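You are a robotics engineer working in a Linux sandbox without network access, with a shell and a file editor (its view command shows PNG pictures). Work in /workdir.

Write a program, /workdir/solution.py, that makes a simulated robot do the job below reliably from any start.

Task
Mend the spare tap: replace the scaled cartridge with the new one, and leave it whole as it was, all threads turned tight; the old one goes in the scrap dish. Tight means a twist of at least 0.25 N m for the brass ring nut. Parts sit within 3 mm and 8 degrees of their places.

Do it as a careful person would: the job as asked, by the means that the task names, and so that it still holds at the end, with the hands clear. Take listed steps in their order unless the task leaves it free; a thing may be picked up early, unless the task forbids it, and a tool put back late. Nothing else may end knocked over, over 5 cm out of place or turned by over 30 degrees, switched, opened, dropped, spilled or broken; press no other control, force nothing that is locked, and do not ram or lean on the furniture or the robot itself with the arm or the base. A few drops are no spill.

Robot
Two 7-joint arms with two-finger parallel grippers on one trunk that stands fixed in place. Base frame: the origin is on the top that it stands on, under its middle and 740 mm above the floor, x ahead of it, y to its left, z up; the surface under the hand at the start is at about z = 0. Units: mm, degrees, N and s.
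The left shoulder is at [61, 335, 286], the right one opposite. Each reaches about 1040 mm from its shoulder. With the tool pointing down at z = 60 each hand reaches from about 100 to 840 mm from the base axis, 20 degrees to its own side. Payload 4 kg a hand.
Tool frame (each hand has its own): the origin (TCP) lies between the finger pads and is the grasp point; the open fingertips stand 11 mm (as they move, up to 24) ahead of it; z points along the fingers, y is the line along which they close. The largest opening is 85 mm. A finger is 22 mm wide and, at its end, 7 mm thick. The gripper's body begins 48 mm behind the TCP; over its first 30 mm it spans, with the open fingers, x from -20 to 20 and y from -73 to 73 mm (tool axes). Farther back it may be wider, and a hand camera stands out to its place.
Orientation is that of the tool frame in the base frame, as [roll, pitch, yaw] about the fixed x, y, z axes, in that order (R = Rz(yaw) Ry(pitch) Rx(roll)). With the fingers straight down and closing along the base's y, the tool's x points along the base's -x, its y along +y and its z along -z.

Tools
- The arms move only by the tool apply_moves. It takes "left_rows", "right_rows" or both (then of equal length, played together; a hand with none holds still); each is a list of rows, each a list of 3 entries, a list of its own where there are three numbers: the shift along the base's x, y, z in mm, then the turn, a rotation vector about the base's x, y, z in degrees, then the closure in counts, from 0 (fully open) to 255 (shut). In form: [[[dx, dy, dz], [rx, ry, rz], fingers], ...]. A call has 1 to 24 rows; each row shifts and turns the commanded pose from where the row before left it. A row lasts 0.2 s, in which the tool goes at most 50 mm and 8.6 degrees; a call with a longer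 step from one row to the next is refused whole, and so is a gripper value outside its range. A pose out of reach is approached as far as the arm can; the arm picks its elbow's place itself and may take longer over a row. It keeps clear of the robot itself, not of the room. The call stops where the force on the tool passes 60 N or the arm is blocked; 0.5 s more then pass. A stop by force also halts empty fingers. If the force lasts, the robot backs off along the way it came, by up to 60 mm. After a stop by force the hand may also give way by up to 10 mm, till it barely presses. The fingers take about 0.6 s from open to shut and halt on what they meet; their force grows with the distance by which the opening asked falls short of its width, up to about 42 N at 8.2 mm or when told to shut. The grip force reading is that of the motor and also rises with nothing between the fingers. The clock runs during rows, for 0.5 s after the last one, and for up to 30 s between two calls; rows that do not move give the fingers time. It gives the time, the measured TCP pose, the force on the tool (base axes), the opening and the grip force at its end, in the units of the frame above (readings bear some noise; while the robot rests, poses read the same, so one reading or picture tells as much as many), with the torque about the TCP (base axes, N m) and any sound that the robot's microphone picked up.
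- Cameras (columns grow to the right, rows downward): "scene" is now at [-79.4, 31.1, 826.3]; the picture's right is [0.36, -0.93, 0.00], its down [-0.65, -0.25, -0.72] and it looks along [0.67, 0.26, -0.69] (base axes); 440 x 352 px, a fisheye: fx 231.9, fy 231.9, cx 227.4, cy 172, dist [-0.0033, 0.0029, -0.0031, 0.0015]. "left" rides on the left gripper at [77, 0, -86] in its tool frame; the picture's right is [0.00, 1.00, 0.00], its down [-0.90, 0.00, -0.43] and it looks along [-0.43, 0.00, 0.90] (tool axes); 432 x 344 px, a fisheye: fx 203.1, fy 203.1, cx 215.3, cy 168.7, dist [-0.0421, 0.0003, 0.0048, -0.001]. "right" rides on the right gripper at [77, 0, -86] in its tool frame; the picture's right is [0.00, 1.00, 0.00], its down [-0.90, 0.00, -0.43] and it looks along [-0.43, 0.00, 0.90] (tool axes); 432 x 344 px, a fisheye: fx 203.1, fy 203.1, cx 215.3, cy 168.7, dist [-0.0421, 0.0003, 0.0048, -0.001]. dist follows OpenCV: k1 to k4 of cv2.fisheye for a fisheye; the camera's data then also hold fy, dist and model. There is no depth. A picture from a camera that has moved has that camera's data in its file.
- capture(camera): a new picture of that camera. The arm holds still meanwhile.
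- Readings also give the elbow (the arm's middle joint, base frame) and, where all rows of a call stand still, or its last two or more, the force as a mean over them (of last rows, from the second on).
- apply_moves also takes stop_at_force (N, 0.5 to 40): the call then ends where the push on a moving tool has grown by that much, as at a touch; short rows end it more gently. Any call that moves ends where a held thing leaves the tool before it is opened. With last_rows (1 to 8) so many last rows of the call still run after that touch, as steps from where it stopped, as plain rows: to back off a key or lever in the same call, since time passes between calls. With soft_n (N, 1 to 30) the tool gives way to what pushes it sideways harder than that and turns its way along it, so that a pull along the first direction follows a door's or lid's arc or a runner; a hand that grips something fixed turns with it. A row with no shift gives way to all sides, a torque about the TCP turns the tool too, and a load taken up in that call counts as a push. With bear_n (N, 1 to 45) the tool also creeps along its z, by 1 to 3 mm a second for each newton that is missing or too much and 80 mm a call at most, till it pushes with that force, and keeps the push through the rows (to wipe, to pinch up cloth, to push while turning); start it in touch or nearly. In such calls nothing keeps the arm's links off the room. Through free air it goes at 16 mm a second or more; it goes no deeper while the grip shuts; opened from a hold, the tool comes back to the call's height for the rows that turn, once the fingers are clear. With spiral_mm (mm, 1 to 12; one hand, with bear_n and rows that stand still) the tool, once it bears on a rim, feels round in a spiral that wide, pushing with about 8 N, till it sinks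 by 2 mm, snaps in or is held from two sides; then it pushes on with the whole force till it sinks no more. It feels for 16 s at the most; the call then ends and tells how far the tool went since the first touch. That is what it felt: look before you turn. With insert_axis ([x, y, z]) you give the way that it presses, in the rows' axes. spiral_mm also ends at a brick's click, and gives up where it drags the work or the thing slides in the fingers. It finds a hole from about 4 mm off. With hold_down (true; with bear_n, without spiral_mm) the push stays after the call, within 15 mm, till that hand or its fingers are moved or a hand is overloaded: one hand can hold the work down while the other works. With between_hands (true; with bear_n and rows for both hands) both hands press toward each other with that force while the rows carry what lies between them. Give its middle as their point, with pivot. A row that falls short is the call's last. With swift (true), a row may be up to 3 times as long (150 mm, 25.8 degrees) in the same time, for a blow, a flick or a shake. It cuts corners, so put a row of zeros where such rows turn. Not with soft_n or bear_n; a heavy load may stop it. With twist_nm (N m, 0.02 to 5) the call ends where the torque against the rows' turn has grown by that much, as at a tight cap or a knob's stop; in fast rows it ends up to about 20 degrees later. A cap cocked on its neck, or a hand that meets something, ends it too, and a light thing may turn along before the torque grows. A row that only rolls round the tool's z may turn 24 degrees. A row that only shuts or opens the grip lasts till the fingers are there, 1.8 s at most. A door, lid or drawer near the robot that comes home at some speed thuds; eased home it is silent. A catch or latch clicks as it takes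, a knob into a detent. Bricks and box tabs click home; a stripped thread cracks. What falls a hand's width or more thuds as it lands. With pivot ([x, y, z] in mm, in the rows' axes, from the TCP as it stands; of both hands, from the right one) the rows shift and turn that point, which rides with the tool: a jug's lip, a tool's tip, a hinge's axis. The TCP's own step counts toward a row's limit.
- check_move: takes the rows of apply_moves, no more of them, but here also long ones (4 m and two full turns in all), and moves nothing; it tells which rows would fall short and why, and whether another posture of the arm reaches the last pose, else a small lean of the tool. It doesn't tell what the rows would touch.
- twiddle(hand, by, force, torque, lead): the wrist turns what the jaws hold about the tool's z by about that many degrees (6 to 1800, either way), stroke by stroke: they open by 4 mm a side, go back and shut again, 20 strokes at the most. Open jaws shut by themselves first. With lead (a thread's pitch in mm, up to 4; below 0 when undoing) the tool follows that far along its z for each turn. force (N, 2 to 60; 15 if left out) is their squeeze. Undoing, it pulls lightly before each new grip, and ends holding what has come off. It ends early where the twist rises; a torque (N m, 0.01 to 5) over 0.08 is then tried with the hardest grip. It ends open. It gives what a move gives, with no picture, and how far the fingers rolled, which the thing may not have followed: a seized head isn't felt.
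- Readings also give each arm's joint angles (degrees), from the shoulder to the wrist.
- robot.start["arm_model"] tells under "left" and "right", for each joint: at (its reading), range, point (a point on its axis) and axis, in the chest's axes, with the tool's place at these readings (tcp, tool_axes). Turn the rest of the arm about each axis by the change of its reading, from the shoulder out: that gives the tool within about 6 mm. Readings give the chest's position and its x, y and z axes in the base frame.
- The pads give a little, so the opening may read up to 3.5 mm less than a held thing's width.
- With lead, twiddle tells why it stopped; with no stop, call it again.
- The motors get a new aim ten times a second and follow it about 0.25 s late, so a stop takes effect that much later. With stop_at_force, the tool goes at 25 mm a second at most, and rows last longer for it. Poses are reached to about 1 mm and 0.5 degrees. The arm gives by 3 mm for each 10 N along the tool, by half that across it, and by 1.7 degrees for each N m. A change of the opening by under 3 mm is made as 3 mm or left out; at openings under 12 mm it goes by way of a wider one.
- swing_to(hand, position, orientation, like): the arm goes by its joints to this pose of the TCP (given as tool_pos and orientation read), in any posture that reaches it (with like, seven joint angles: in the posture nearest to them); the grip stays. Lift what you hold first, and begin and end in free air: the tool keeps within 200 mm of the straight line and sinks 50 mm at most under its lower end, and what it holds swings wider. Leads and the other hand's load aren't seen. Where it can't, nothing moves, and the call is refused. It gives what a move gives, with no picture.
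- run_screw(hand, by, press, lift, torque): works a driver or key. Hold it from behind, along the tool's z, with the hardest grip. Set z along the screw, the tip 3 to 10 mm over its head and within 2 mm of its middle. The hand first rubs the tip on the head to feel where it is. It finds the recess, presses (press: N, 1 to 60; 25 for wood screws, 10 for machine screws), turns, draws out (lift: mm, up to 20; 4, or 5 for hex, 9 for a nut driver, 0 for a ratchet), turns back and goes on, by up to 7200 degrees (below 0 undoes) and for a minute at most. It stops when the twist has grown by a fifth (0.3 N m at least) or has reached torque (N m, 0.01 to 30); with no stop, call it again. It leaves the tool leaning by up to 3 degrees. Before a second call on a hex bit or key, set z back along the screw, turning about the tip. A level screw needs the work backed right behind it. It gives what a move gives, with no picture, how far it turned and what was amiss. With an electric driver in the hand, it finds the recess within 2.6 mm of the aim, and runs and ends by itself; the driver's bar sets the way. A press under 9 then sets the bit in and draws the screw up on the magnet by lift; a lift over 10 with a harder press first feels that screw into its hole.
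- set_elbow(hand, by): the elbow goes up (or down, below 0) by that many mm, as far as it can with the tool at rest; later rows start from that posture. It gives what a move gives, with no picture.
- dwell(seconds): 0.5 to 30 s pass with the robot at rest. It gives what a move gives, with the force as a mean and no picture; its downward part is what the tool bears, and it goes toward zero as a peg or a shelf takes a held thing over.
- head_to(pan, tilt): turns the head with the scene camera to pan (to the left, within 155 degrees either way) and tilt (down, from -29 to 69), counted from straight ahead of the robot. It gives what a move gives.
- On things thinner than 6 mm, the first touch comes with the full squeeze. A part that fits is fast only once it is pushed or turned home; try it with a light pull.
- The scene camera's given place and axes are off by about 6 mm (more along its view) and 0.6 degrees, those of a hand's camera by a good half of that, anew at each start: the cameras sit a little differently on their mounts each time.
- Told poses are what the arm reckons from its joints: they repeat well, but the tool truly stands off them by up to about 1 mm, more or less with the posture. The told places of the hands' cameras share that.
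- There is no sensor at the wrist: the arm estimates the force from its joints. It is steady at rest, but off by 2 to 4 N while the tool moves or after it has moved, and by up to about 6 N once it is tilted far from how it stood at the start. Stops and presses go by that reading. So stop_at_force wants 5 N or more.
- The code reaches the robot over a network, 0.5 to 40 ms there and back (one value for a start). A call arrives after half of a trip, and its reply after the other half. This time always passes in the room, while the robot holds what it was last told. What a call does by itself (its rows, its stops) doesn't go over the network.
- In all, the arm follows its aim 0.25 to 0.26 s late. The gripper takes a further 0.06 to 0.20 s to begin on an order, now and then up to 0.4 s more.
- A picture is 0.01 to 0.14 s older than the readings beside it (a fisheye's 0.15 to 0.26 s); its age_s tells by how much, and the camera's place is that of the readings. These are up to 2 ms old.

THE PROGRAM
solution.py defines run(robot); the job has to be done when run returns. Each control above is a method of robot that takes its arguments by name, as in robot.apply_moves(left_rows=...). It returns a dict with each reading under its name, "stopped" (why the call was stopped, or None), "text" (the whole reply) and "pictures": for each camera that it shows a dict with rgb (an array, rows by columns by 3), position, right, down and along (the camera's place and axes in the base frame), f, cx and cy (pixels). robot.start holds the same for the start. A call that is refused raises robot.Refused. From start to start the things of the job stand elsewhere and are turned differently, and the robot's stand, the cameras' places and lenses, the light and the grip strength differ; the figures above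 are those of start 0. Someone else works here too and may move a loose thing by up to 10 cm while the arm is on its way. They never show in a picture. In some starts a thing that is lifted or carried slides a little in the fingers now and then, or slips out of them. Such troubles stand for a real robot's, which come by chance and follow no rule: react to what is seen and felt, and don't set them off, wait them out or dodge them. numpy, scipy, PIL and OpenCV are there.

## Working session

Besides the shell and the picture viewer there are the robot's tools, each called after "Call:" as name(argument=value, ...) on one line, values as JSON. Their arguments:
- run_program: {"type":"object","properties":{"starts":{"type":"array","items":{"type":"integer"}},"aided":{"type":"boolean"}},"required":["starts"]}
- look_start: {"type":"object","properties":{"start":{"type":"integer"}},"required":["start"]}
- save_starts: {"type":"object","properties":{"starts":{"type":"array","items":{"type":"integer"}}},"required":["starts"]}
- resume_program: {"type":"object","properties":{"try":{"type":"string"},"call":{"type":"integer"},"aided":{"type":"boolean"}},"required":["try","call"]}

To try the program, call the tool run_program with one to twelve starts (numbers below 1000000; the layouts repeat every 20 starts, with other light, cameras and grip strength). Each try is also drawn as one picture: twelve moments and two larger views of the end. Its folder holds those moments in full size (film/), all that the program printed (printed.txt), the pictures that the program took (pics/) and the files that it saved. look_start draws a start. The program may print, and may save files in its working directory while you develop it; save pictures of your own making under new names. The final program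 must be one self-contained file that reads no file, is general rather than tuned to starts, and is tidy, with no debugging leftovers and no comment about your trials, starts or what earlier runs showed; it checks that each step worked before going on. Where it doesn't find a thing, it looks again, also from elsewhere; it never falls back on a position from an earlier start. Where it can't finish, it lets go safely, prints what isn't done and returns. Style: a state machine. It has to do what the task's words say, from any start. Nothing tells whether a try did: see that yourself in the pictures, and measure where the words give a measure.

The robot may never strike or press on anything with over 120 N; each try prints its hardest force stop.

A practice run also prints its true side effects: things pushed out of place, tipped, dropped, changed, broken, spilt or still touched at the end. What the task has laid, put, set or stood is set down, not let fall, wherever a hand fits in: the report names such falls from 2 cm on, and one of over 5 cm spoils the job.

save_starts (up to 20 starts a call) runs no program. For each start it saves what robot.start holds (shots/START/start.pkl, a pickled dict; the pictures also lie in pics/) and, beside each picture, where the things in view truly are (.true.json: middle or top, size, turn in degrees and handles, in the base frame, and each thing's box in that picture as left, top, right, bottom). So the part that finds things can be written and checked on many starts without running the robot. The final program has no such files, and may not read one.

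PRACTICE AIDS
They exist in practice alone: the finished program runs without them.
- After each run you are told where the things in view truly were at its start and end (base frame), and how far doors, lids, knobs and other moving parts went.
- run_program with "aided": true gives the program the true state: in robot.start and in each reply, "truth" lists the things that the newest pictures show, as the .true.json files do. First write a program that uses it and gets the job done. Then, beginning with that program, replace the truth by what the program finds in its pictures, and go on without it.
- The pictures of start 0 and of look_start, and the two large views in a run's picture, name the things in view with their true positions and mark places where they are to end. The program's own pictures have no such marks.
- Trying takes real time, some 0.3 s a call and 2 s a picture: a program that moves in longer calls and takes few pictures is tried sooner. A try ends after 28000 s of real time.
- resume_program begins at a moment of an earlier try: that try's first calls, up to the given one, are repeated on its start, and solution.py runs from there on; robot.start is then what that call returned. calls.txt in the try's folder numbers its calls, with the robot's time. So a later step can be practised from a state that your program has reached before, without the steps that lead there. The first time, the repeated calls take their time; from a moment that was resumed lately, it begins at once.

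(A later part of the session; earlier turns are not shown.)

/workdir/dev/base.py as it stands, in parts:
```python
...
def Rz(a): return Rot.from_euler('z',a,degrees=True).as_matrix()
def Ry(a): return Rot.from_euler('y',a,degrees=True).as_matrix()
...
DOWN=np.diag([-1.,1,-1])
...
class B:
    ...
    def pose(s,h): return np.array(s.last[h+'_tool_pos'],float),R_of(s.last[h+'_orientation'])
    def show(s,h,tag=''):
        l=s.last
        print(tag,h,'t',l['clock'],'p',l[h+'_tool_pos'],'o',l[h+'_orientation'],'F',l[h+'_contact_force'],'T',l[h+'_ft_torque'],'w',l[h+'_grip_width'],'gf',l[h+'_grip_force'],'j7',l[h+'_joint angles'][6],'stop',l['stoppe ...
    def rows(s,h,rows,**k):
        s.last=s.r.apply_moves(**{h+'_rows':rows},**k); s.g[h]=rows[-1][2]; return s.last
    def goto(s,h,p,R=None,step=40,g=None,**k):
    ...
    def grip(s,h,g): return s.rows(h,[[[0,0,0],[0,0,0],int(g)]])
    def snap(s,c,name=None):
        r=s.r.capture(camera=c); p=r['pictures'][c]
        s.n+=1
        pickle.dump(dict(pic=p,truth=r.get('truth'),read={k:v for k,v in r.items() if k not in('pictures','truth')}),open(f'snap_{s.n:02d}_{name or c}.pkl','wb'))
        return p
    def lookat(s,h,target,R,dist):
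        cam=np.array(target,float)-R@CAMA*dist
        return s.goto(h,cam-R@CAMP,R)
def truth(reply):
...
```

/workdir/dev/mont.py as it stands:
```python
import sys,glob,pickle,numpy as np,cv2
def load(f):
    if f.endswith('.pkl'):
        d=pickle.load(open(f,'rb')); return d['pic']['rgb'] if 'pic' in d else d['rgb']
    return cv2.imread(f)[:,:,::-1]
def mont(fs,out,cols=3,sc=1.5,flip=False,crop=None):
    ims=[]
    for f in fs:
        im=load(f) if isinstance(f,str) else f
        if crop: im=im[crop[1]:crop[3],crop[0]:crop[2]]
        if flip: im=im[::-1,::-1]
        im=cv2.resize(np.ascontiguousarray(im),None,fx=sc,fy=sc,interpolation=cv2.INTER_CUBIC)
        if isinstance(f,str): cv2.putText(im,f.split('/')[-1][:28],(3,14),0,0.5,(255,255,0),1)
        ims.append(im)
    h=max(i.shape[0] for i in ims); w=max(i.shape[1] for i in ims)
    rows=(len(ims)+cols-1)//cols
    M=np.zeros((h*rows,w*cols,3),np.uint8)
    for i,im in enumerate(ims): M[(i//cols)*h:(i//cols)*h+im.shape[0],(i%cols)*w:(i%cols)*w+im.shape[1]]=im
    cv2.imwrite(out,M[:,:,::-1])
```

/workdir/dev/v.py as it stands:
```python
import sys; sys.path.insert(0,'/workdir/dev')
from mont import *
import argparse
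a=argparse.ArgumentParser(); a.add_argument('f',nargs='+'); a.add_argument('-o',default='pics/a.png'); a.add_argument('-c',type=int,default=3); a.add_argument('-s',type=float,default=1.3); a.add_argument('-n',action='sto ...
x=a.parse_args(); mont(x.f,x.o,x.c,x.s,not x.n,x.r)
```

View /workdir/pics/a.png

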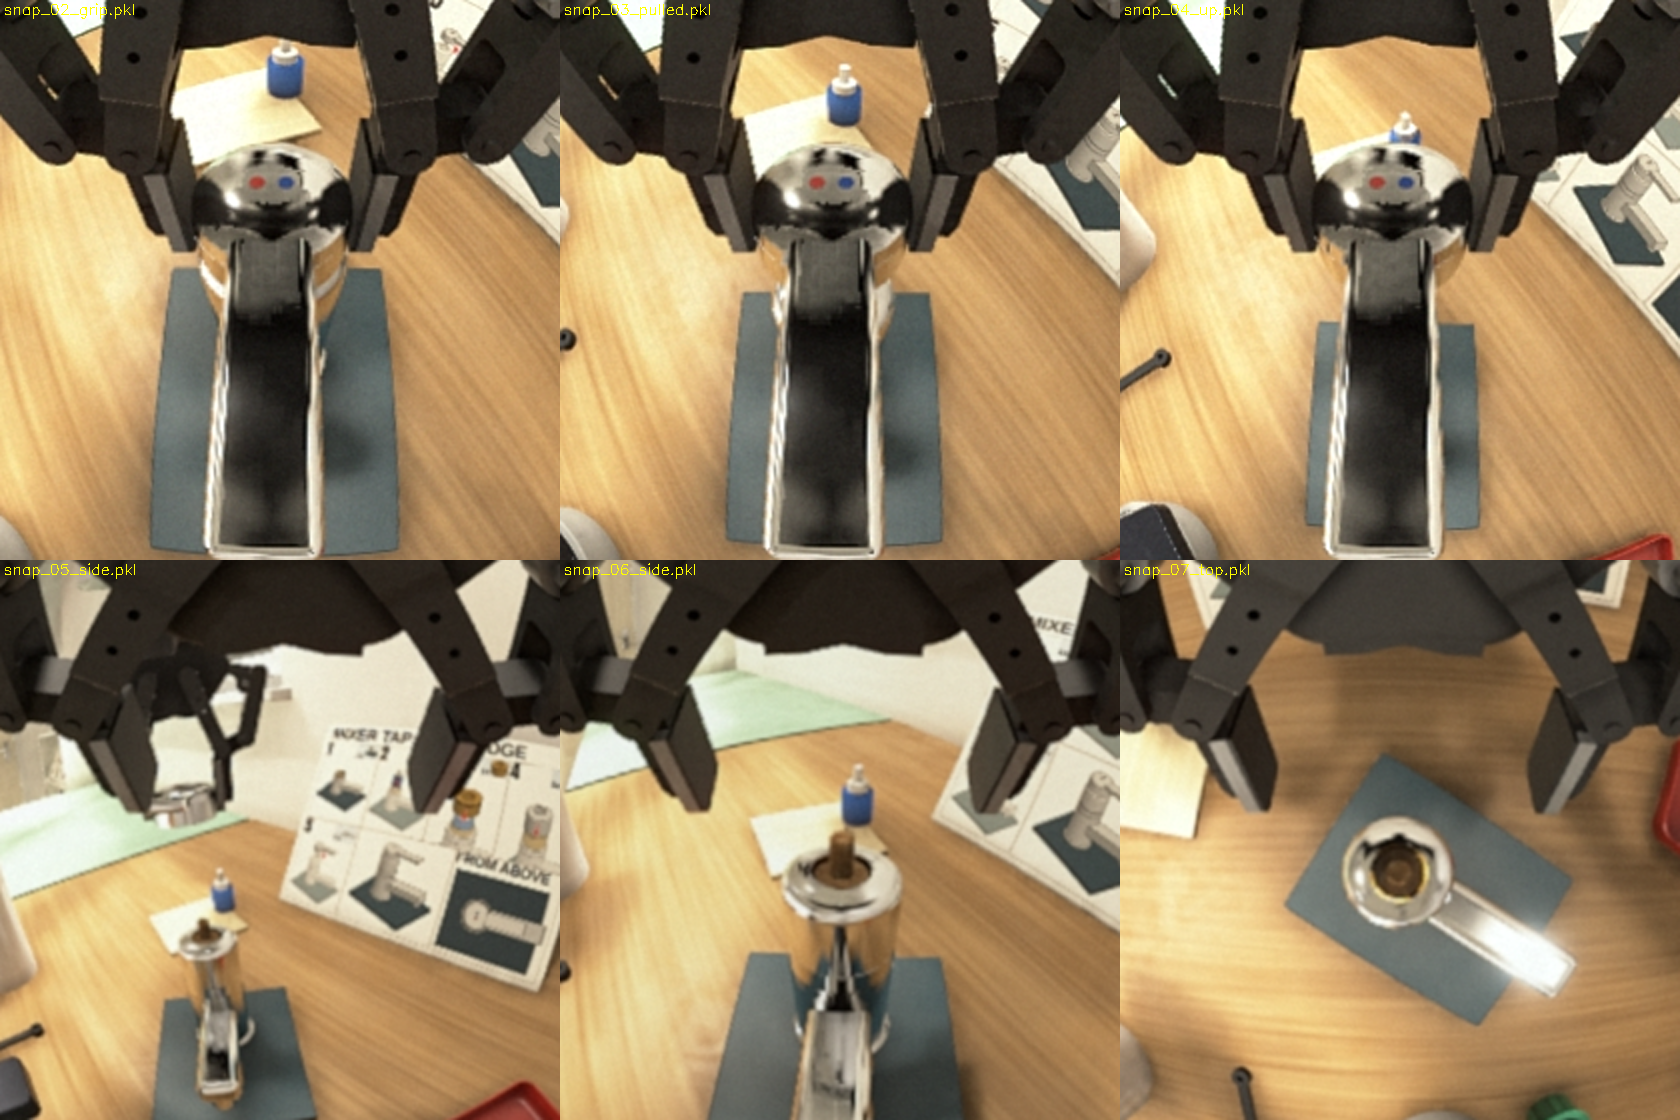

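```bash
cd /workdir; cat > dev/e3.py <<'EOF'
def extra(b):
    std=('clock','left','right','chest','head')
    return [l for l in b.last['text'].split('\n') if not l.startswith(std)]
def run(robot):
    b=B(robot); b.g['left']=255
    C=np.array([262.3,37.3,0]); yaw=-122
    h='right'
    R=Rz(0)@DOWN
    b.goto(h,C+[0,0,190],R); b.show(h)
    b.goto(h,C+[0,0,124],R,step=20); b.show(h)
    b.grip(h,255); b.show(h); b.snap(h,'grip')
    for i in range(6):
        b.rows(h,[[[0,0,1],[0,0,0],255]]*2); b.show(h,'pull'); print(extra(b))
        if b.last[h+'_contact_force'][2]<-20: break
    b.snap(h,'pulled')
    if b.pose(h)[0][2]>132:
        b.goto(h,C+[0,0,200],R,step=20); b.show(h)
        b.snap(h,'up')
    print(truth(b.r.capture(camera='right')))
EOF
cat dev/base.py dev/e3.py > solution.py
```

```text
(no output)
```

Call:
resume_program(try="003_start0", call=29, aided=true)

```text
start 0: the program ran to its end; ended at 45 s after 14 calls; force stops 0; side effects: tap dome is still touched; tap handle is still touched; picture: runs/004_start0/film.png
truly, at the start (base frame, mm): spare mixer tap middle [243.0, 8.0, 52.0], turned -122.0 degrees; new cartridge middle [410.0, 258.0, 41.0], turned -110.0 degrees; chrome dome cover middle [262.0, 37.0, 111.0], turned -122.0 degrees; mixer handle middle [244.0, 8.0, 149.0], turned -122.0 degrees; scrap dish top [318.0, -264.0, 4.0], turned -115.0 degrees; cartridge board middle [355.0, 259.0, 4.0], turned -99.0 degrees; spare tap leaflet middle [612.0, 28.0, 133.0], turned -84.0 degrees
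truly, at the end (base frame, mm): spare mixer tap middle [243.0, 8.0, 52.0], turned -122.0 degrees; new cartridge middle [410.0, 258.0, 41.0], turned -110.0 degrees; brass ring nut middle [262.0, 38.0, 109.0], turned -122.0 degrees; chrome dome cover middle [263.0, 38.0, 187.0], turned -123.0 degrees; mixer handle middle [312.0, 391.0, 253.0], turned -122.0 degrees; scaled cartridge middle [262.0, 38.0, 113.0], turned -122.0 degrees; scrap dish top [318.0, -264.0, 4.0], turned -115.0 degrees; cartridge board middle [355.0, 259.0, 4.0], turned -99.0 degrees; coarse filter middle [35.0, -105.0, 30.0], turned -96.0 degrees; mill crank middle [35.0, 175.0, 13.0], turned -178.0 degrees; spare tap leaflet middle [612.0, 28.0, 133.0], turned -84.0 degrees; scrap dish middle [318.0, -264.0, 13.0], turned -115.0 degrees
0.2 stop None
[]
pull right t 40.5 p [261.5, 37.1, 129.2] o [-179.9, -0.2, -179.7] F [0.5, -0.5, -0.5] T [0.11, 0.0, 0.01] w 51.1 gf 41.1 j7 120.2 stop None
[]
pull right t 41.5 p [261.9, 37.3, 131.5] o [-179.9, -0.2, -179.7] F [-0.2, -1.1, -0.6] T [0.2, -0.01, -0.03] w 51.1 gf 41.8 j7 120.1 stop None
[]
pull right t 42.4 p [261.6, 36.9, 134.0] o [-179.9, -0.2, -179.7] F [-0.7, -0.4, -1.0] T [0.02, -0.03, -0.09] w 51.1 gf 41.0 j7 120.1 stop None
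[]
pull right t 43.3 p [261.5, 36.9, 135.4] o [-179.9, -0.2, -179.7] F [-0.6, 0.1, -0.1] T [-0.13, 0.02, -0.02] w 51.1 gf 41.3 j7 120.1 stop None
[]
 right t 44.8 p [262.7, 37.9, 200.0] o [-180.0, 0.1, 179.8] F [-0.2, -0.2, -0.6] T [-0.15, -0.02, 0.15] w 51.1 gf 41.4 j7 118.8 stop None
{'spare mixer tap': {'name': 'spare mixer tap', 'centre': [243.0, 8.0, 52.0], 'size': [190.0, 140.0, 104.0], 'yaw': -122.0, 'tilt': 0, 'foot_top_z': [0.0, 104.0]}, 'new cartridge': {'name': 'new cartridge', 'centre': [410.0, 258.0, 41.0], 'size': [35.0, 35.0, 66.0], 'yaw': -110.0, 'tilt': 0, 'foot_top_z': [8.0, 74.0]}, 'brass ring nut': {'name': 'brass ring nut', 'centre': [262.0, 38.0, 109.0], 'size': [47.0, 47.0, 26.0], 'yaw': -122.0, 'tilt': 0, 'foot_top_z': [96.0, 122.0]}, 'chrome dome cover': {'name': 'chrome dome cover', 'centre': [263.0, 38.0, 187.0], 'size': [52.0, 52.0, 38.0], 'yaw': -123.0, 'tilt': 0, 'foot_top_z': [168.0, 207.0]}, 'mixer handle': {'name': 'mixer handle', 'centre': [312.0, 391.0, 253.0], 'size': [117.0, 48.0, 36.0], 'yaw': -122.0, 'tilt': 0, 'foot_top_z': [235.0, 271.0]}, 'scaled cartridge': {'name': 'scaled cartridge', 'centre': [262.0, 38.0, 113.0], 'size': [35.0, 35.0, 66.0], 'yaw': -122.0, 'tilt': 0, 'foot_top_z': [80.0, 146.0]}, 'scrap dish': {'name': 'scrap dish', 'centre': [318.0, -264.0, 13.0], 'size': [130.0, 110.0, 25.0], 'yaw': -115.0, 'tilt': 0, 'foot_top_z': [0.0, 25.0]}, 'cartridge board': {'name': 'cartridge board', 'centre': [355.0, 259.0, 4.0], 'size': [120.0, 120.0, 8.0], 'yaw': -99.0, 'tilt': 0, 'foot_top_z': [0.0, 8.0]}, 'coarse filter': {'name': 'coarse filter', 'centre': [35.0, -105.0, 30.0], 'size': [55.0, 55.0, 60.0], 'yaw': -96.0, 'tilt': 0, 'foot_top_z': [0.0, 60.0]}, 'mill crank': {'name': 'mill crank', 'centre': [35.0, 175.0, 13.0], 'size':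 [102.0, 18.0, 26.0], 'yaw': -178.0, 'tilt': 0, 'foot_top_z': [0.0, 26.0]}, 'spare tap leaflet': {'name': 'spare tap leaflet', 'centre': [612.0, 28.0, 133.0], 'size': [420.0, 193.0, 265.0], 'yaw': -84.0, 'tilt': 0, 'foot_top_z': [0.0, 265.0]}}
```

```bash
cd /workdir; grep -v '^[\[{]' runs/004_start0/printed.txt | head -20; cat runs/004_start0/calls.txt | tail -3
cat > dev/e4.py <<'EOF'
def extra(b):
    std=('clock','left','right','chest','head')
    return [l for l in b.last['text'].split('\n') if not l.startswith(std)]
def run(robot):
    b=B(robot); b.g['left']=255; b.g['right']=255
    C=np.array([262.3,37.6,0]); yaw=-122
    h='right'
    P=np.array([170,-200,0.])
    b.goto(h,P+[0,0,200],DOWN); b.show(h)
    b.goto(h,P+[0,0,45]); b.show(h)
    b.goto(h,P+[0,0,25],step=2,stop_at_force=6); b.show(h); print(extra(b))
    b.grip(h,0); b.show(h)
    b.goto(h,P+[0,0,200])
    b.lookat(h,C+[0,0,115],Rz(30)@Ry(-30)@DOWN,160); b.show(h); p=b.snap(h,'side')
    b.lookat(h,C+[0,0,130],Ry(25)@DOWN,150); b.show(h); p=b.snap(h,'top')
    b.goto(h,C+[0,0,190],DOWN); b.snap(h,'above')
    b.goto(h,C+[0,0,121],step=20); b.show(h)
    b.grip(h,255); b.show(h); b.snap(h,'grip')
    for i in range(8):
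        b.rows(h,[[[0,0,0],[0,0,1.5],255]]*2); b.show(h,'turn'); print(extra(b))
        t=truth(b.r.capture(camera='right')); print([(t[k]['centre'],t[k]['yaw']) for k in ('spare mixer tap','brass ring nut')])
EOF
cat dev/base.py dev/e4.py > solution.py
```

```text
 right t 34.6 p [262.1, 37.2, 190.1] o [179.9, -0.1, 179.7] F [0.6, -0.8, -0.1] T [0.05, 0.15, 0.03] w 85.1 gf 0.0 j7 119.2 stop None
 right t 36.0 p [261.5, 37.1, 123.2] o [-179.9, -0.3, -179.7] F [-0.6, 0.0, 1.0] T [-0.01, -0.04, 0.36] w 85.1 gf 0.1 j7 120.2 stop None
 right t 37.8 p [261.7, 36.6, 123.5] o [-179.9, -0.3, -179.7] F [-0.4, 0.0, 0.2] T [0.03, -0.05, 0.16] w 51.1 gf 42.1 j7 120.3 stop None
pull right t 38.7 p [261.7, 37.2, 125.1] o [-179.9, -0.3, -179.7] F [0.2, -0.7, -0.4] T [0.13, 0.03, 0.13] w 51.1 gf 41.2 j7 120.2 stop None
pull right t 39.6 p [261.6, 37.1, 127.1] o [-179.9, -0.2, -179.7] F [0.1, -0.7, -0.4] T [0.06, 0.01, 0.03] w 51.1 gf 41.0 j7 120.2 stop None
pull right t 40.5 p [261.5, 37.1, 129.2] o [-179.9, -0.2, -179.7] F [0.5, -0.5, -0.5] T [0.11, 0.0, 0.01] w 51.1 gf 41.1 j7 120.2 stop None
pull right t 41.5 p [261.9, 37.3, 131.5] o [-179.9, -0.2, -179.7] F [-0.2, -1.1, -0.6] T [0.2, -0.01, -0.03] w 51.1 gf 41.8 j7 120.1 stop None
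pull right t 42.4 p [261.6, 36.9, 134.0] o [-179.9, -0.2, -179.7] F [-0.7, -0.4, -1.0] T [0.02, -0.03, -0.09] w 51.1 gf 41.0 j7 120.1 stop None
pull right t 43.3 p [261.5, 36.9, 135.4] o [-179.9, -0.2, -179.7] F [-0.6, 0.1, -0.1] T [-0.13, 0.02, -0.02] w 51.1 gf 41.3 j7 120.1 stop None
 right t 44.8 p [262.7, 37.9, 200.0] o [-180.0, 0.1, 179.8] F [-0.2, -0.2, -0.6] T [-0.15, -0.02, 0.15] w 51.1 gf 41.4 j7 118.8 stop None
41 44.8 s apply_moves
42 44.9 s capture
43 44.9 s capture
```

Call:
resume_program(try="004_start0", call=43, aided=true)

```text
start 0: the program ran to its end; ended at 73 s after 32 calls; force stops 0; side effects: tap nut is still touched; tap handle is still touched; picture: runs/005_start0/film.png
truly, at the start (base frame, mm): spare mixer tap middle [243.0, 8.0, 52.0], turned -122.0 degrees; new cartridge middle [410.0, 258.0, 41.0], turned -110.0 degrees; chrome dome cover middle [262.0, 37.0, 111.0], turned -122.0 degrees; mixer handle middle [244.0, 8.0, 149.0], turned -122.0 degrees; scrap dish top [318.0, -264.0, 4.0], turned -115.0 degrees; cartridge board middle [355.0, 259.0, 4.0], turned -99.0 degrees; spare tap leaflet middle [612.0, 28.0, 133.0], turned -84.0 degrees
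truly, at the end (base frame, mm): spare mixer tap middle [243.0, 8.0, 52.0], turned -122.0 degrees; new cartridge middle [410.0, 258.0, 41.0], turned -110.0 degrees; brass ring nut middle [262.0, 38.0, 109.0], turned -99.0 degrees; chrome dome cover middle [174.0, -196.0, 19.0], turned -127.0 degrees; mixer handle middle [312.0, 391.0, 253.0], turned -122.0 degrees; scaled cartridge middle [262.0, 38.0, 113.0], turned -122.0 degrees; scrap dish top [318.0, -264.0, 4.0], turned -115.0 degrees; cartridge board middle [355.0, 259.0, 4.0], turned -99.0 degrees; coarse filter middle [35.0, -105.0, 30.0], turned -96.0 degrees; mill crank middle [35.0, 175.0, 13.0], turned -178.0 degrees; scrap dish middle [318.0, -264.0, 13.0], turned -115.0 degrees; spare tap leaflet middle [612.0, 28.0, 133.0], turned -84.0 degrees
f 41.0 j7 131.8 stop None
 right t 53.7 p [173.7, -195.2, 125.3] o [-179.4, -0.9, 179.8] F [-0.3, -0.3, 1.0] T [-0.06, 0.01, 0.21] w 51.1 gf 41.0 j7 78.6 stop None
[]
 right t 54.8 p [173.6, -195.3, 125.2] o [-179.4, -0.9, 179.8] F [-0.1, -0.3, 1.4] T [-0.05, 0.03, 0.2] w 85.1 gf 0.1 j7 78.6 stop None
 right t 58.6 p [243.5, 25.1, 170.1] o [-180.0, 29.9, -150.2] F [-1.0, -1.9, -0.5] T [0.13, -0.02, 0.14] w 85.1 gf 0.0 j7 63.5 stop None
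 right t 60.7 p [294.7, 37.4, 169.1] o [179.6, -25.0, -179.5] F [-0.1, -0.1, 2.0] T [-0.24, -0.19, 0.12] w 85.1 gf 0.0 j7 101.6 stop None
 right t 64.3 p [261.7, 38.2, 120.9] o [-179.7, 0.0, -180.0] F [0.8, -0.3, 0.4] T [-0.08, 0.07, 0.25] w 85.1 gf 0.0 j7 77.4 stop None
 right t 65.9 p [261.8, 37.7, 121.0] o [-179.8, 0.0, -179.9] F [-1.7, -0.1, 1.2] T [-0.41, -0.07, 0.17] w 46.4 gf 41.0 j7 77.6 stop None
turn right t 66.8 p [261.9, 37.7, 121.0] o [-179.8, -0.2, -177.4] F [-2.7, -0.4, 1.1] T [-0.72, -0.01, 0.1] w 46.4 gf 40.9 j7 79.9 stop None
[]
[([243.0, 8.0, 52.0], -122.0), ([262.0, 38.0, 109.0], -120.0)]
turn right t 67.8 p [261.9, 37.7, 120.9] o [-179.8, -0.2, -174.2] F [-2.6, -4.6, 3.4] T [0.56, 0.21, 0.34] w 46.4 gf 40.7 j7 82.6 stop None
[]
[([243.0, 8.0, 52.0], -122.0), ([262.0, 38.0, 109.0], -117.0)]
turn right t 68.7 p [261.9, 37.7, 120.9] o [-179.9, -0.3, -171.3] F [-3.5, -2.4, 0.3] T [0.65, 0.14, 0.23] w 46.4 gf 41.3 j7 85.0 stop None
[]
[([243.0, 8.0, 52.0], -122.0), ([262.0, 38.0, 109.0], -114.0)]
turn right t 69.6 p [261.9, 37.7, 120.8] o [-179.9, -0.2, -168.2] F [-2.4, -3.1, 4.4] T [0.15, 0.3, 0.01] w 46.4 gf 41.6 j7 87.6 stop None
[]
[([243.0, 8.0, 52.0], -122.0), ([262.0, 38.0, 109.0], -111.0)]
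turn right t 70.6 p [262.0, 37.7, 120.8] o [-179.9, -0.4, -165.4] F [-1.5, -1.6, 3.5] T [-0.74, 0.15, 0.11] w 46.4 gf 40.7 j7 90.1 stop None
[]
[([243.0, 8.0, 52.0], -122.0), ([262.0, 38.0, 109.0], -108.0)]
turn right t 71.5 p [262.0, 37.7, 120.8] o [-179.9, -0.3, -162.3] F [-2.5, -3.9, 4.2] T [0.34, 0.53, 0.15] w 46.4 gf 40.7 j7 92.6 stop None
[]
[([243.0, 8.0, 52.0], -122.0), ([262.0, 38.0, 109.0], -105.0)]
turn right t 72.4 p [262.0, 37.7, 120.8] o [-179.9, -0.3, -159.4] F [-2.8, -3.9, 0.9] T [0.86, 0.26, 0.11] w 46.4 gf 41.5 j7 95.1 stop None
[]
[([243.0, 8.0, 52.0], -122.0), ([262.0, 38.0, 109.0], -103.0)]
turn right t 73.4 p [262.0, 37.7, 120.7] o [-179.9, -0.1, -156.2] F [-2.7, -0.3, 1.5] T [-0.67, -0.05, -0.01] w 46.4 gf 41.0 j7 97.6 stop None
[]
[([243.0, 8.0, 52.0], -122.0), ([262.0, 38.0, 109.0], -99.0)]
```

```bash
cd /workdir; head -8 runs/005_start0/printed.txt; cat runs/005_start0/calls.txt | tail -32 | tr '\n' ';'; python3 dev/v.py runs/005_start0/snap_0[1-4]*.pkl -s 3.5 -r 106 50 326 270 -c 2
```

```text
 right t 46.8 p [169.0, -201.2, 199.8] o [179.8, -0.1, 179.8] F [0.1, 1.1, 0.2] T [-0.18, -0.02, 0.11] w 51.1 gf 41.2 j7 128.7 stop None
 right t 48.5 p [169.7, -200.6, 147.8] o [179.9, -0.1, 179.9] F [-0.7, 0.4, 1.1] T [-0.17, -0.1, 0.2] w 51.1 gf 41.0 j7 131.8 stop None
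 right t 53.7 p [173.7, -195.2, 125.3] o [-179.4, -0.9, 179.8] F [-0.3, -0.3, 1.0] T [-0.06, 0.01, 0.21] w 51.1 gf 41.0 j7 78.6 stop None
[]
 right t 54.8 p [173.6, -195.3, 125.2] o [-179.4, -0.9, 179.8] F [-0.1, -0.3, 1.4] T [-0.05, 0.03, 0.2] w 85.1 gf 0.1 j7 78.6 stop None
 right t 58.6 p [243.5, 25.1, 170.1] o [-180.0, 29.9, -150.2] F [-1.0, -1.9, -0.5] T [0.13, -0.02, 0.14] w 85.1 gf 0.0 j7 63.5 stop None
 right t 60.7 p [294.7, 37.4, 169.1] o [179.6, -25.0, -179.5] F [-0.1, -0.1, 2.0] T [-0.24, -0.19, 0.12] w 85.1 gf 0.0 j7 101.6 stop None
 right t 64.3 p [261.7, 38.2, 120.9] o [-179.7, 0.0, -180.0] F [0.8, -0.3, 0.4] T [-0.08, 0.07, 0.25] w 85.1 gf 0.0 j7 77.4 stop None
44 46.8 s apply_moves;45 48.5 s apply_moves;46 51.1 s apply_moves;47 52.4 s apply_moves;48 53.7 s apply_moves;49 54.8 s apply_moves;50 55.9 s apply_moves;51 58.6 s apply_moves;52 58.6 s capture;53 60.7 s apply_moves;54 60.7 s capture;55 62.8 s apply_moves;56 62.8 s capture;57 64.3 s apply_moves;58 65.9 s apply_moves;59 65.9 s capture;60 66.8 s apply_moves;61 66.8 s capture;62 67.8 s apply_moves;63 67.8 s capture;64 68.7 s apply_moves;65 68.7 s capture;66 69.6 s apply_moves;67 69.7 s capture;68 70.6 s apply_moves;69 70.6 s capture;70 71.5 s apply_moves;71 71.5 s capture;72 72.4 s apply_moves;73 72.5 s capture;74 73.4 s apply_moves;75 73.4 s capture;
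```

View /workdir/pics/a.png

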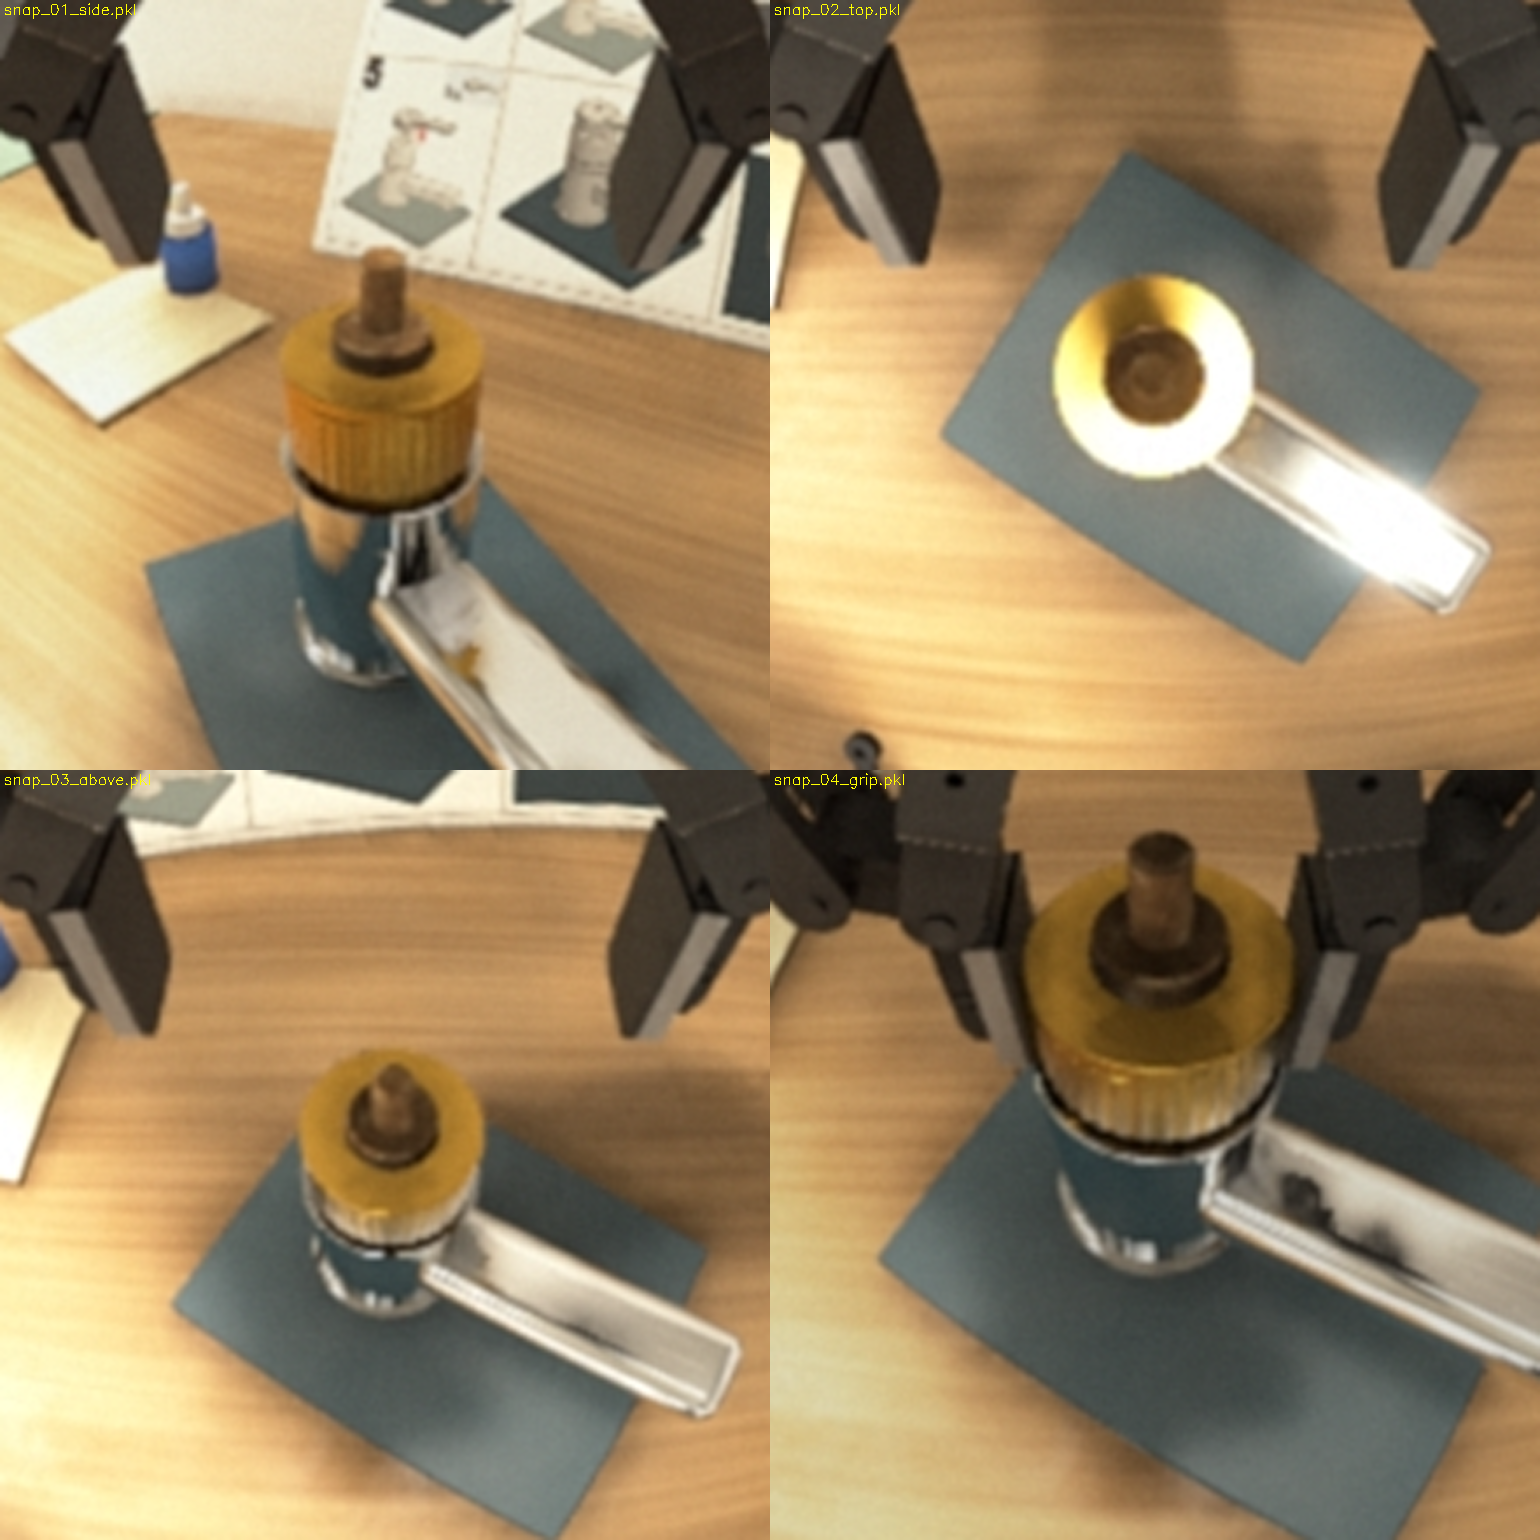

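View /workdir/runs/005_start0/film.png

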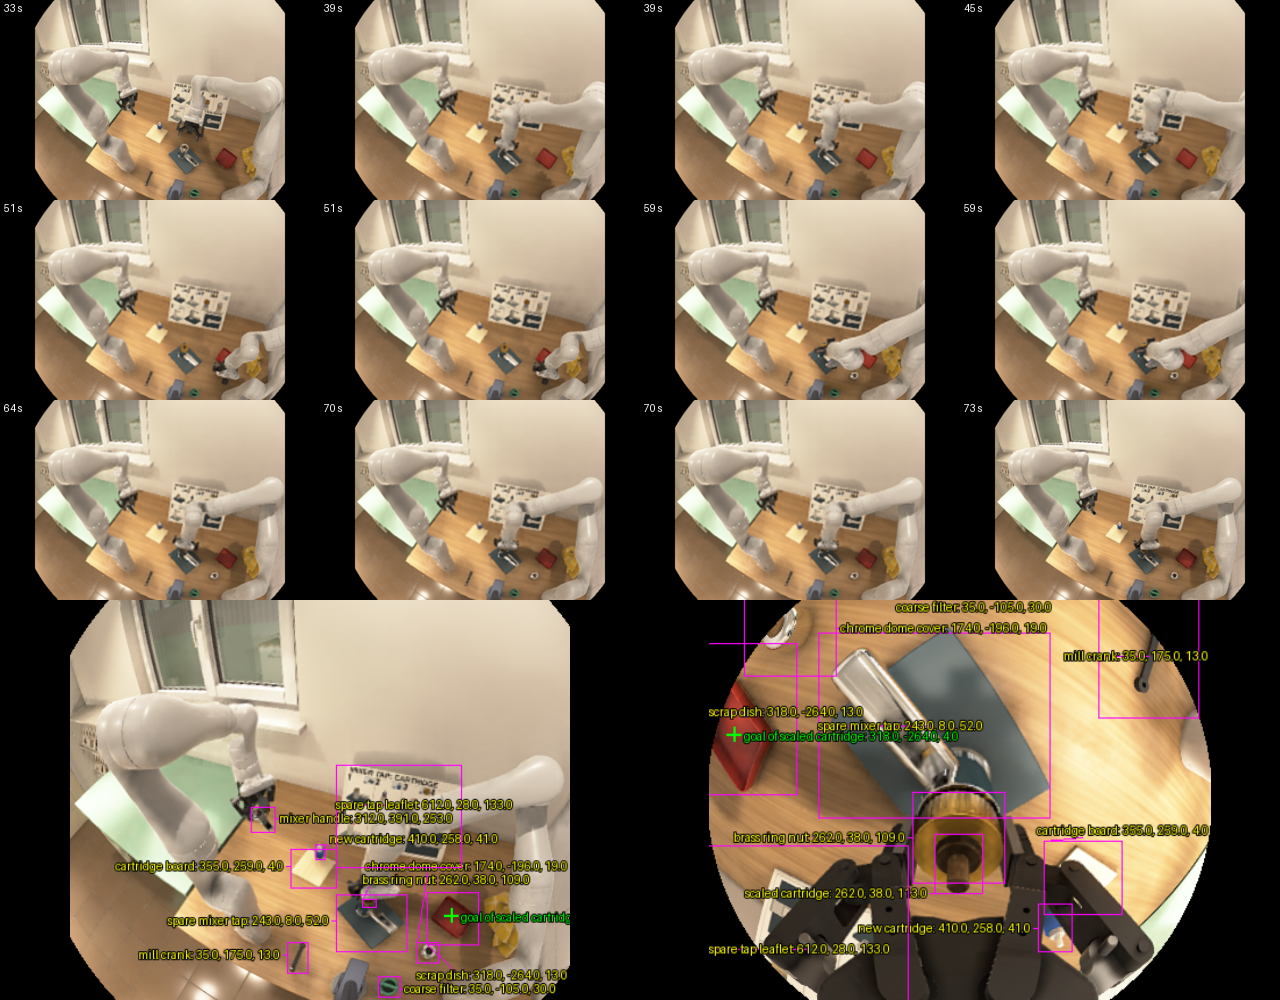

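```bash
cd /workdir; cat >> dev/base.py <<'EOF'
def extra(b):
    std=('clock','left_','right_','chest','head')
    return [l for l in b.last['text'].split('\n') if not l.startswith(std)]
def tr(b,names,cam='right'):
    t=truth(b.r.capture(camera=cam)); print('   TRUE',[(k,t[k]['centre'],t[k]['yaw'],t[k].get('tilt')) for k in t if any(n in k for n in names) and 'centre' in t[k]])
EOF
cat > dev/e5.py <<'EOF'
def run(robot):
    b=B(robot); b.g['left']=255; b.g['right']=255
    C=np.array([262.3,37.6,0]); yaw=-122
    h='right'
    for i in range(12):
        b.last=robot.twiddle(hand=h,by=-180,lead=-2,force=30); b.show(h,'tw'); print(extra(b)); 
        if i==0: print(b.last.keys())
        tr(b,['nut','mixer tap','scaled'])
        if b.last[h+'_grip_force']>10: break
    b.snap(h,'off')
EOF
cat dev/base.py dev/e5.py > solution.py
```

```text
(no output)
```

Call:
resume_program(try="005_start0", call=58, aided=true)

```text
start 0: the program ran to its end; ended at 409 s after 25 calls; force stops 0; side effects: tap handle is still touched; picture: runs/006_start0/film.png
truly, at the start (base frame, mm): spare mixer tap middle [243.0, 8.0, 52.0], turned -122.0 degrees; new cartridge middle [410.0, 258.0, 41.0], turned -110.0 degrees; chrome dome cover middle [262.0, 37.0, 111.0], turned -122.0 degrees; mixer handle middle [244.0, 8.0, 149.0], turned -122.0 degrees; scrap dish top [318.0, -264.0, 4.0], turned -115.0 degrees; cartridge board middle [355.0, 259.0, 4.0], turned -99.0 degrees; spare tap leaflet middle [612.0, 28.0, 133.0], turned -84.0 degrees
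truly, at the end (base frame, mm): spare mixer tap middle [243.0, 9.0, 52.0], turned -121.0 degrees; new cartridge middle [410.0, 258.0, 41.0], turned -110.0 degrees; brass ring nut middle [261.0, 39.0, 114.0], turned -119.0 degrees; chrome dome cover middle [174.0, -196.0, 19.0], turned -124.0 degrees; mixer handle middle [312.0, 391.0, 253.0], turned -122.0 degrees; scaled cartridge middle [261.0, 39.0, 113.0], turned -121.0 degrees; scrap dish top [318.0, -264.0, 4.0], turned -115.0 degrees; cartridge board middle [355.0, 259.0, 4.0], turned -99.0 degrees; coarse filter middle [35.0, -105.0, 30.0], turned -96.0 degrees; mill crank middle [35.0, 175.0, 13.0], turned -178.0 degrees; scrap dish middle [318.0, -264.0, 13.0], turned -115.0 degrees; spare tap leaflet middle [612.0, 28.0, 133.0], turned -84.0 degrees
.0, 38.0, 113.0], 58.0, 0), ('scaled cartridge', [262.0, 38.0, 113.0], -122.0, 0)]
tw right t 194.2 p [261.7, 37.8, 125.5] o [179.4, 0.2, -178.8] F [-0.3, 0.1, 0.4] T [-0.1, 0.0, 0.02] w 69.7 gf 0.2 j7 86.1 stop None
['fingers rolled: -180.0', 'strokes: 3']
   TRUE [('spare mixer tap', [243.0, 8.0, 52.0], -122.0, 0), ('brass ring nut', [262.0, 38.0, 113.0], -122.0, 0), ('scaled cartridge', [262.0, 38.0, 113.0], -122.0, 0)]
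tw right t 217.1 p [261.2, 37.6, 126.2] o [179.4, 0.1, -178.9] F [-0.4, -0.2, 1.2] T [-0.11, 0.06, 0.3] w 70.0 gf 0.1 j7 86.6 stop None
['fingers rolled: -180.0', 'strokes: 3']
   TRUE [('spare mixer tap', [243.0, 8.0, 52.0], -122.0, 0), ('brass ring nut', [262.0, 38.0, 113.0], 58.0, 0), ('scaled cartridge', [262.0, 38.0, 113.0], -122.0, 0)]
tw right t 239.8 p [262.0, 37.9, 127.3] o [179.4, 0.3, -178.9] F [-0.6, -0.2, 0.2] T [0.1, 0.03, -0.05] w 70.0 gf 0.0 j7 86.7 stop None
['fingers rolled: -180.0', 'strokes: 3']
   TRUE [('spare mixer tap', [243.0, 8.0, 52.0], -122.0, 0), ('brass ring nut', [262.0, 38.0, 113.0], -123.0, 0), ('scaled cartridge', [262.0, 38.0, 113.0], -122.0, 0)]
tw right t 291.4 p [262.3, 37.7, 130.2] o [179.7, 0.6, -176.6] F [0.2, 0.4, 0.2] T [-0.2, -0.19, -0.07] w 69.7 gf 0.0 j7 88.7 stop None
['fingers rolled: -180.0', 'strokes: 7']
   TRUE [('spare mixer tap', [243.0, 8.0, 52.0], -122.0, 0), ('brass ring nut', [262.0, 38.0, 114.0], -120.0, 0), ('scaled cartridge', [262.0, 38.0, 113.0], -122.0, 0)]
tw right t 330.8 p [264.5, 38.7, 133.8] o [-179.9, 0.6, -175.2] F [0.2, -0.3, 1.2] T [-0.17, 0.07, 0.16] w 70.0 gf 0.1 j7 90.6 stop None
['fingers rolled: -180.0', 'strokes: 6']
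   TRUE [('spare mixer tap', [243.0, 9.0, 52.0], -121.0, 0), ('brass ring nut', [261.0, 38.0, 114.0], -119.0, 0), ('scaled cartridge', [261.0, 38.0, 113.0], -121.0, 0)]
tw right t 369.7 p [257.9, 38.2, 136.2] o [179.9, 0.4, -175.2] F [1.2, -0.2, 0.6] T [0.07, 0.24, 0.0] w 70.0 gf 0.0 j7 90.4 stop None
['fingers rolled: -180.0', 'strokes: 6']
   TRUE [('spare mixer tap', [243.0, 9.0, 52.0], -121.0, 0), ('brass ring nut', [261.0, 38.0, 114.0], -119.0, 0), ('scaled cartridge', [261.0, 38.0, 113.0], -121.0, 0)]
tw right t 408.7 p [258.3, 38.2, 138.5] o [179.6, -0.1, -175.2] F [1.0, -0.5, 0.7] T [0.06, 0.19, 0.05] w 70.0 gf 0.0 j7 91.2 stop None
['fingers rolled: -180.0', 'strokes: 6']
   TRUE [('spare mixer tap', [243.0, 9.0, 52.0], -121.0, 0), ('brass ring nut', [261.0, 39.0, 114.0], -119.0, 0), ('scaled cartridge', [261.0, 39.0, 113.0], -121.0, 0)]
```

```bash
cd /workdir; cut -c1-250 runs/006_start0/printed.txt | head -20; tail -25 runs/006_start0/calls.txt | tr '\n' ';'; python3 dev/v.py runs/006_start0/snap_0*.pkl -s 3 -r 106 50 326 270 -c 2
```

```text
tw right t 85.8 p [262.6, 37.5, 121.4] o [180.0, 0.4, -179.4] F [-0.6, -0.7, -1.0] T [0.11, -0.03, 0.0] w 69.7 gf 0.0 j7 79.9 stop None
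['fingers rolled: -180.0', 'strokes: 3']
dict_keys(['stopped', 'text', 'clock', 'left_tool_pos', 'left_orientation', 'left_contact_force', 'left_mean force', 'left_ft_torque', 'left_grip_width', 'left_grip_force', 'left_joint angles', 'left_elbow', 'right_tool_pos', 'right_orientation', 'ri
   TRUE [('spare mixer tap', [243.0, 8.0, 52.0], -122.0, 0), ('brass ring nut', [262.0, 38.0, 110.0], 57.0, 0), ('scaled cartridge', [262.0, 38.0, 113.0], -122.0, 0)]
tw right t 107.4 p [262.1, 37.6, 121.8] o [-180.0, 0.7, -179.0] F [0.5, -1.0, 0.7] T [0.24, 0.05, 0.12] w 69.7 gf 0.1 j7 81.8 stop None
['fingers rolled: -180.0', 'strokes: 3']
   TRUE [('spare mixer tap', [243.0, 8.0, 52.0], -122.0, 0), ('brass ring nut', [262.0, 38.0, 110.0], -123.0, 0), ('scaled cartridge', [262.0, 38.0, 113.0], -122.0, 0)]
tw right t 129.3 p [261.2, 37.7, 122.9] o [179.9, 0.6, -179.1] F [-0.6, 0.4, 0.8] T [-0.01, -0.11, 0.12] w 69.7 gf 0.0 j7 83.1 stop None
['fingers rolled: -180.0', 'strokes: 3']
   TRUE [('spare mixer tap', [243.0, 8.0, 52.0], -122.0, 0), ('brass ring nut', [262.0, 38.0, 111.0], 57.0, 0), ('scaled cartridge', [262.0, 38.0, 113.0], -122.0, 0)]
tw right t 151.2 p [261.9, 37.6, 123.7] o [179.4, 0.5, -179.1] F [0.1, 0.5, 1.9] T [-0.19, 0.16, 0.08] w 69.7 gf 0.0 j7 84.2 stop None
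['fingers rolled: -180.0', 'strokes: 3']
   TRUE [('spare mixer tap', [243.0, 8.0, 52.0], -122.0, 0), ('brass ring nut', [262.0, 38.0, 112.0], -123.0, 0), ('scaled cartridge', [262.0, 38.0, 113.0], -122.0, 0)]
tw right t 172.7 p [261.7, 37.7, 124.5] o [179.4, 0.4, -179.0] F [0.5, -0.3, 1.3] T [-0.1, 0.06, 0.02] w 69.7 gf 0.1 j7 85.3 stop None
['fingers rolled: -180.0', 'strokes: 3']
   TRUE [('spare mixer tap', [243.0, 8.0, 52.0], -122.0, 0), ('brass ring nut', [262.0, 38.0, 113.0], 58.0, 0), ('scaled cartridge', [262.0, 38.0, 113.0], -122.0, 0)]
tw right t 194.2 p [261.7, 37.8, 125.5] o [179.4, 0.2, -178.8] F [-0.3, 0.1, 0.4] T [-0.1, 0.0, 0.02] w 69.7 gf 0.2 j7 86.1 stop None
['fingers rolled: -180.0', 'strokes: 3']
   TRUE [('spare mixer tap', [243.0, 8.0, 52.0], -122.0, 0), ('brass ring nut', [262.0, 38.0, 113.0], -122.0, 0), ('scaled cartridge', [262.0, 38.0, 113.0], -122.0, 0)]
tw right t 217.1 p [261.2, 37.6, 126.2] o [179.4, 0.1, -178.9] F [-0.4, -0.2, 1.2] T [-0.11, 0.06, 0.3] w 70.0 gf 0.1 j7 86.6 stop None
59 85.8 s twiddle;60 85.8 s capture;61 107.4 s twiddle;62 107.4 s capture;63 129.3 s twiddle;64 129.3 s capture;65 151.2 s twiddle;66 151.2 s capture;67 172.7 s twiddle;68 172.7 s capture;69 194.2 s twiddle;70 194.2 s capture;71 217.1 s twiddle;72 217.1 s capture;73 239.8 s twiddle;74 239.8 s capture;75 291.4 s twiddle;76 291.4 s capture;77 330.8 s twiddle;78 330.8 s capture;79 369.7 s twiddle;80 369.7 s capture;81 408.7 s twiddle;82 408.7 s capture;83 408.7 s capture;
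```

View /workdir/pics/a.png

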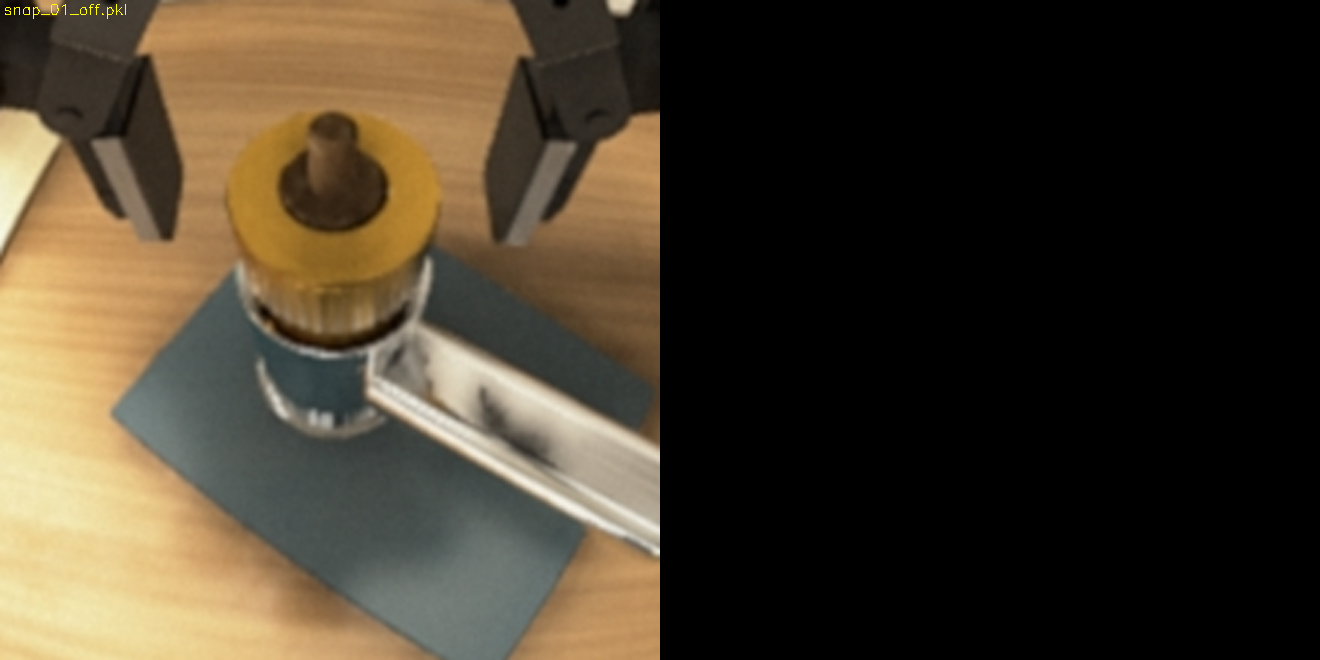

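```bash
cd /workdir; cat > dev/e6.py <<'EOF'
def run(robot):
    b=B(robot)
    b.goto('left',[330,380,400])
    h='right'
    p,R=b.pose(h); cmd=p.copy()
    def mv(t,n,tag):
        nonlocal cmd
        d=np.array(t,float)-cmd; cmd=np.array(t,float)
        b.rows(h,[[(d/n).tolist(),[0,0,0],0]]*n)
        e1=b.pose(h)[0]-cmd; o1=b.last[h+'_orientation']; f1=b.last[h+'_contact_force']
        b.last=robot.dwell(seconds=0.5); e2=b.pose(h)[0]-cmd; f2=b.last[h+'_mean force']
        b.last=robot.dwell(seconds=2); e3=b.pose(h)[0]-cmd
        print(tag,n,e1.round(1),e2.round(1),e3.round(1),o1,b.last[h+'_orientation'],f1,f2,b.last[h+'_mean force'],b.last[h+'_ft_torque'],b.last[h+'_joint angles'])
    mv([300,0,300],6,'big'); mv([262,37,250],3,'mid'); mv([262,37,220],3,'dn'); mv([262,37,210],5,'dn')
    for t in ([262.3,37,210],[262.6,37,210],[263,37,210],[263,37.5,210],[263,38,210],[262,37,210],[262,37,205],[262,37,200],[262,37,210],[262,37,230]): mv(t,2,'small')
    mv([400,-100,250],5,'big');mv([262,37,230],5,'big');mv([262,37,210],5,'dn')
    print(b.last['text'])
    for i in range(6):
        b.rows(h,[[[0,0,0],[0,0,-24],0]]*2); b.show(h,'roll'); print(b.last[h+'_joint angles'],extra(b))
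    b.rows(h,[[[0,0,0],[0,0,24],0]]*12); b.show(h,'roll'); print(b.last[h+'_joint angles'],extra(b))
    b.rows(h,[[[0,0,0],[0,0,24],0]]*4); b.show(h,'roll'); print(b.last[h+'_joint angles'],extra(b))
    b.rows(h,[[[0,0,0],[0,0,-24],0]]*4); b.show(h,'roll'); print(b.last[h+'_joint angles'],extra(b))
    r=robot.check_move(right_rows=[[[-100,-230,0],[0,0,0],0],[[0,0,-170],[0,0,0],0]]); print({k:v for k,v in r.items() if k not in ('pictures','truth')})
    r=robot.check_move(right_rows=[[[100,0,0],[0,0,0],0],[[0,0,-170],[0,0,0],0]]); print({k:v for k,v in r.items() if k not in ('pictures','truth')})
    r=robot.check_move(right_rows=[[[0,0,0],[0,0,170],0],[[0,0,-170],[0,0,0],0]]); print({k:v for k,v in r.items() if k not in ('pictures','truth')})
    for g in (0,30,60,90,120,150,180,210,230,255):
        b.grip(h,g); print(g,b.last[h+'_grip_width'],b.last[h+'_grip_force'],b.last['clock'])
EOF
cat dev/base.py dev/e6.py > solution.py
```

```text
(no output)
```

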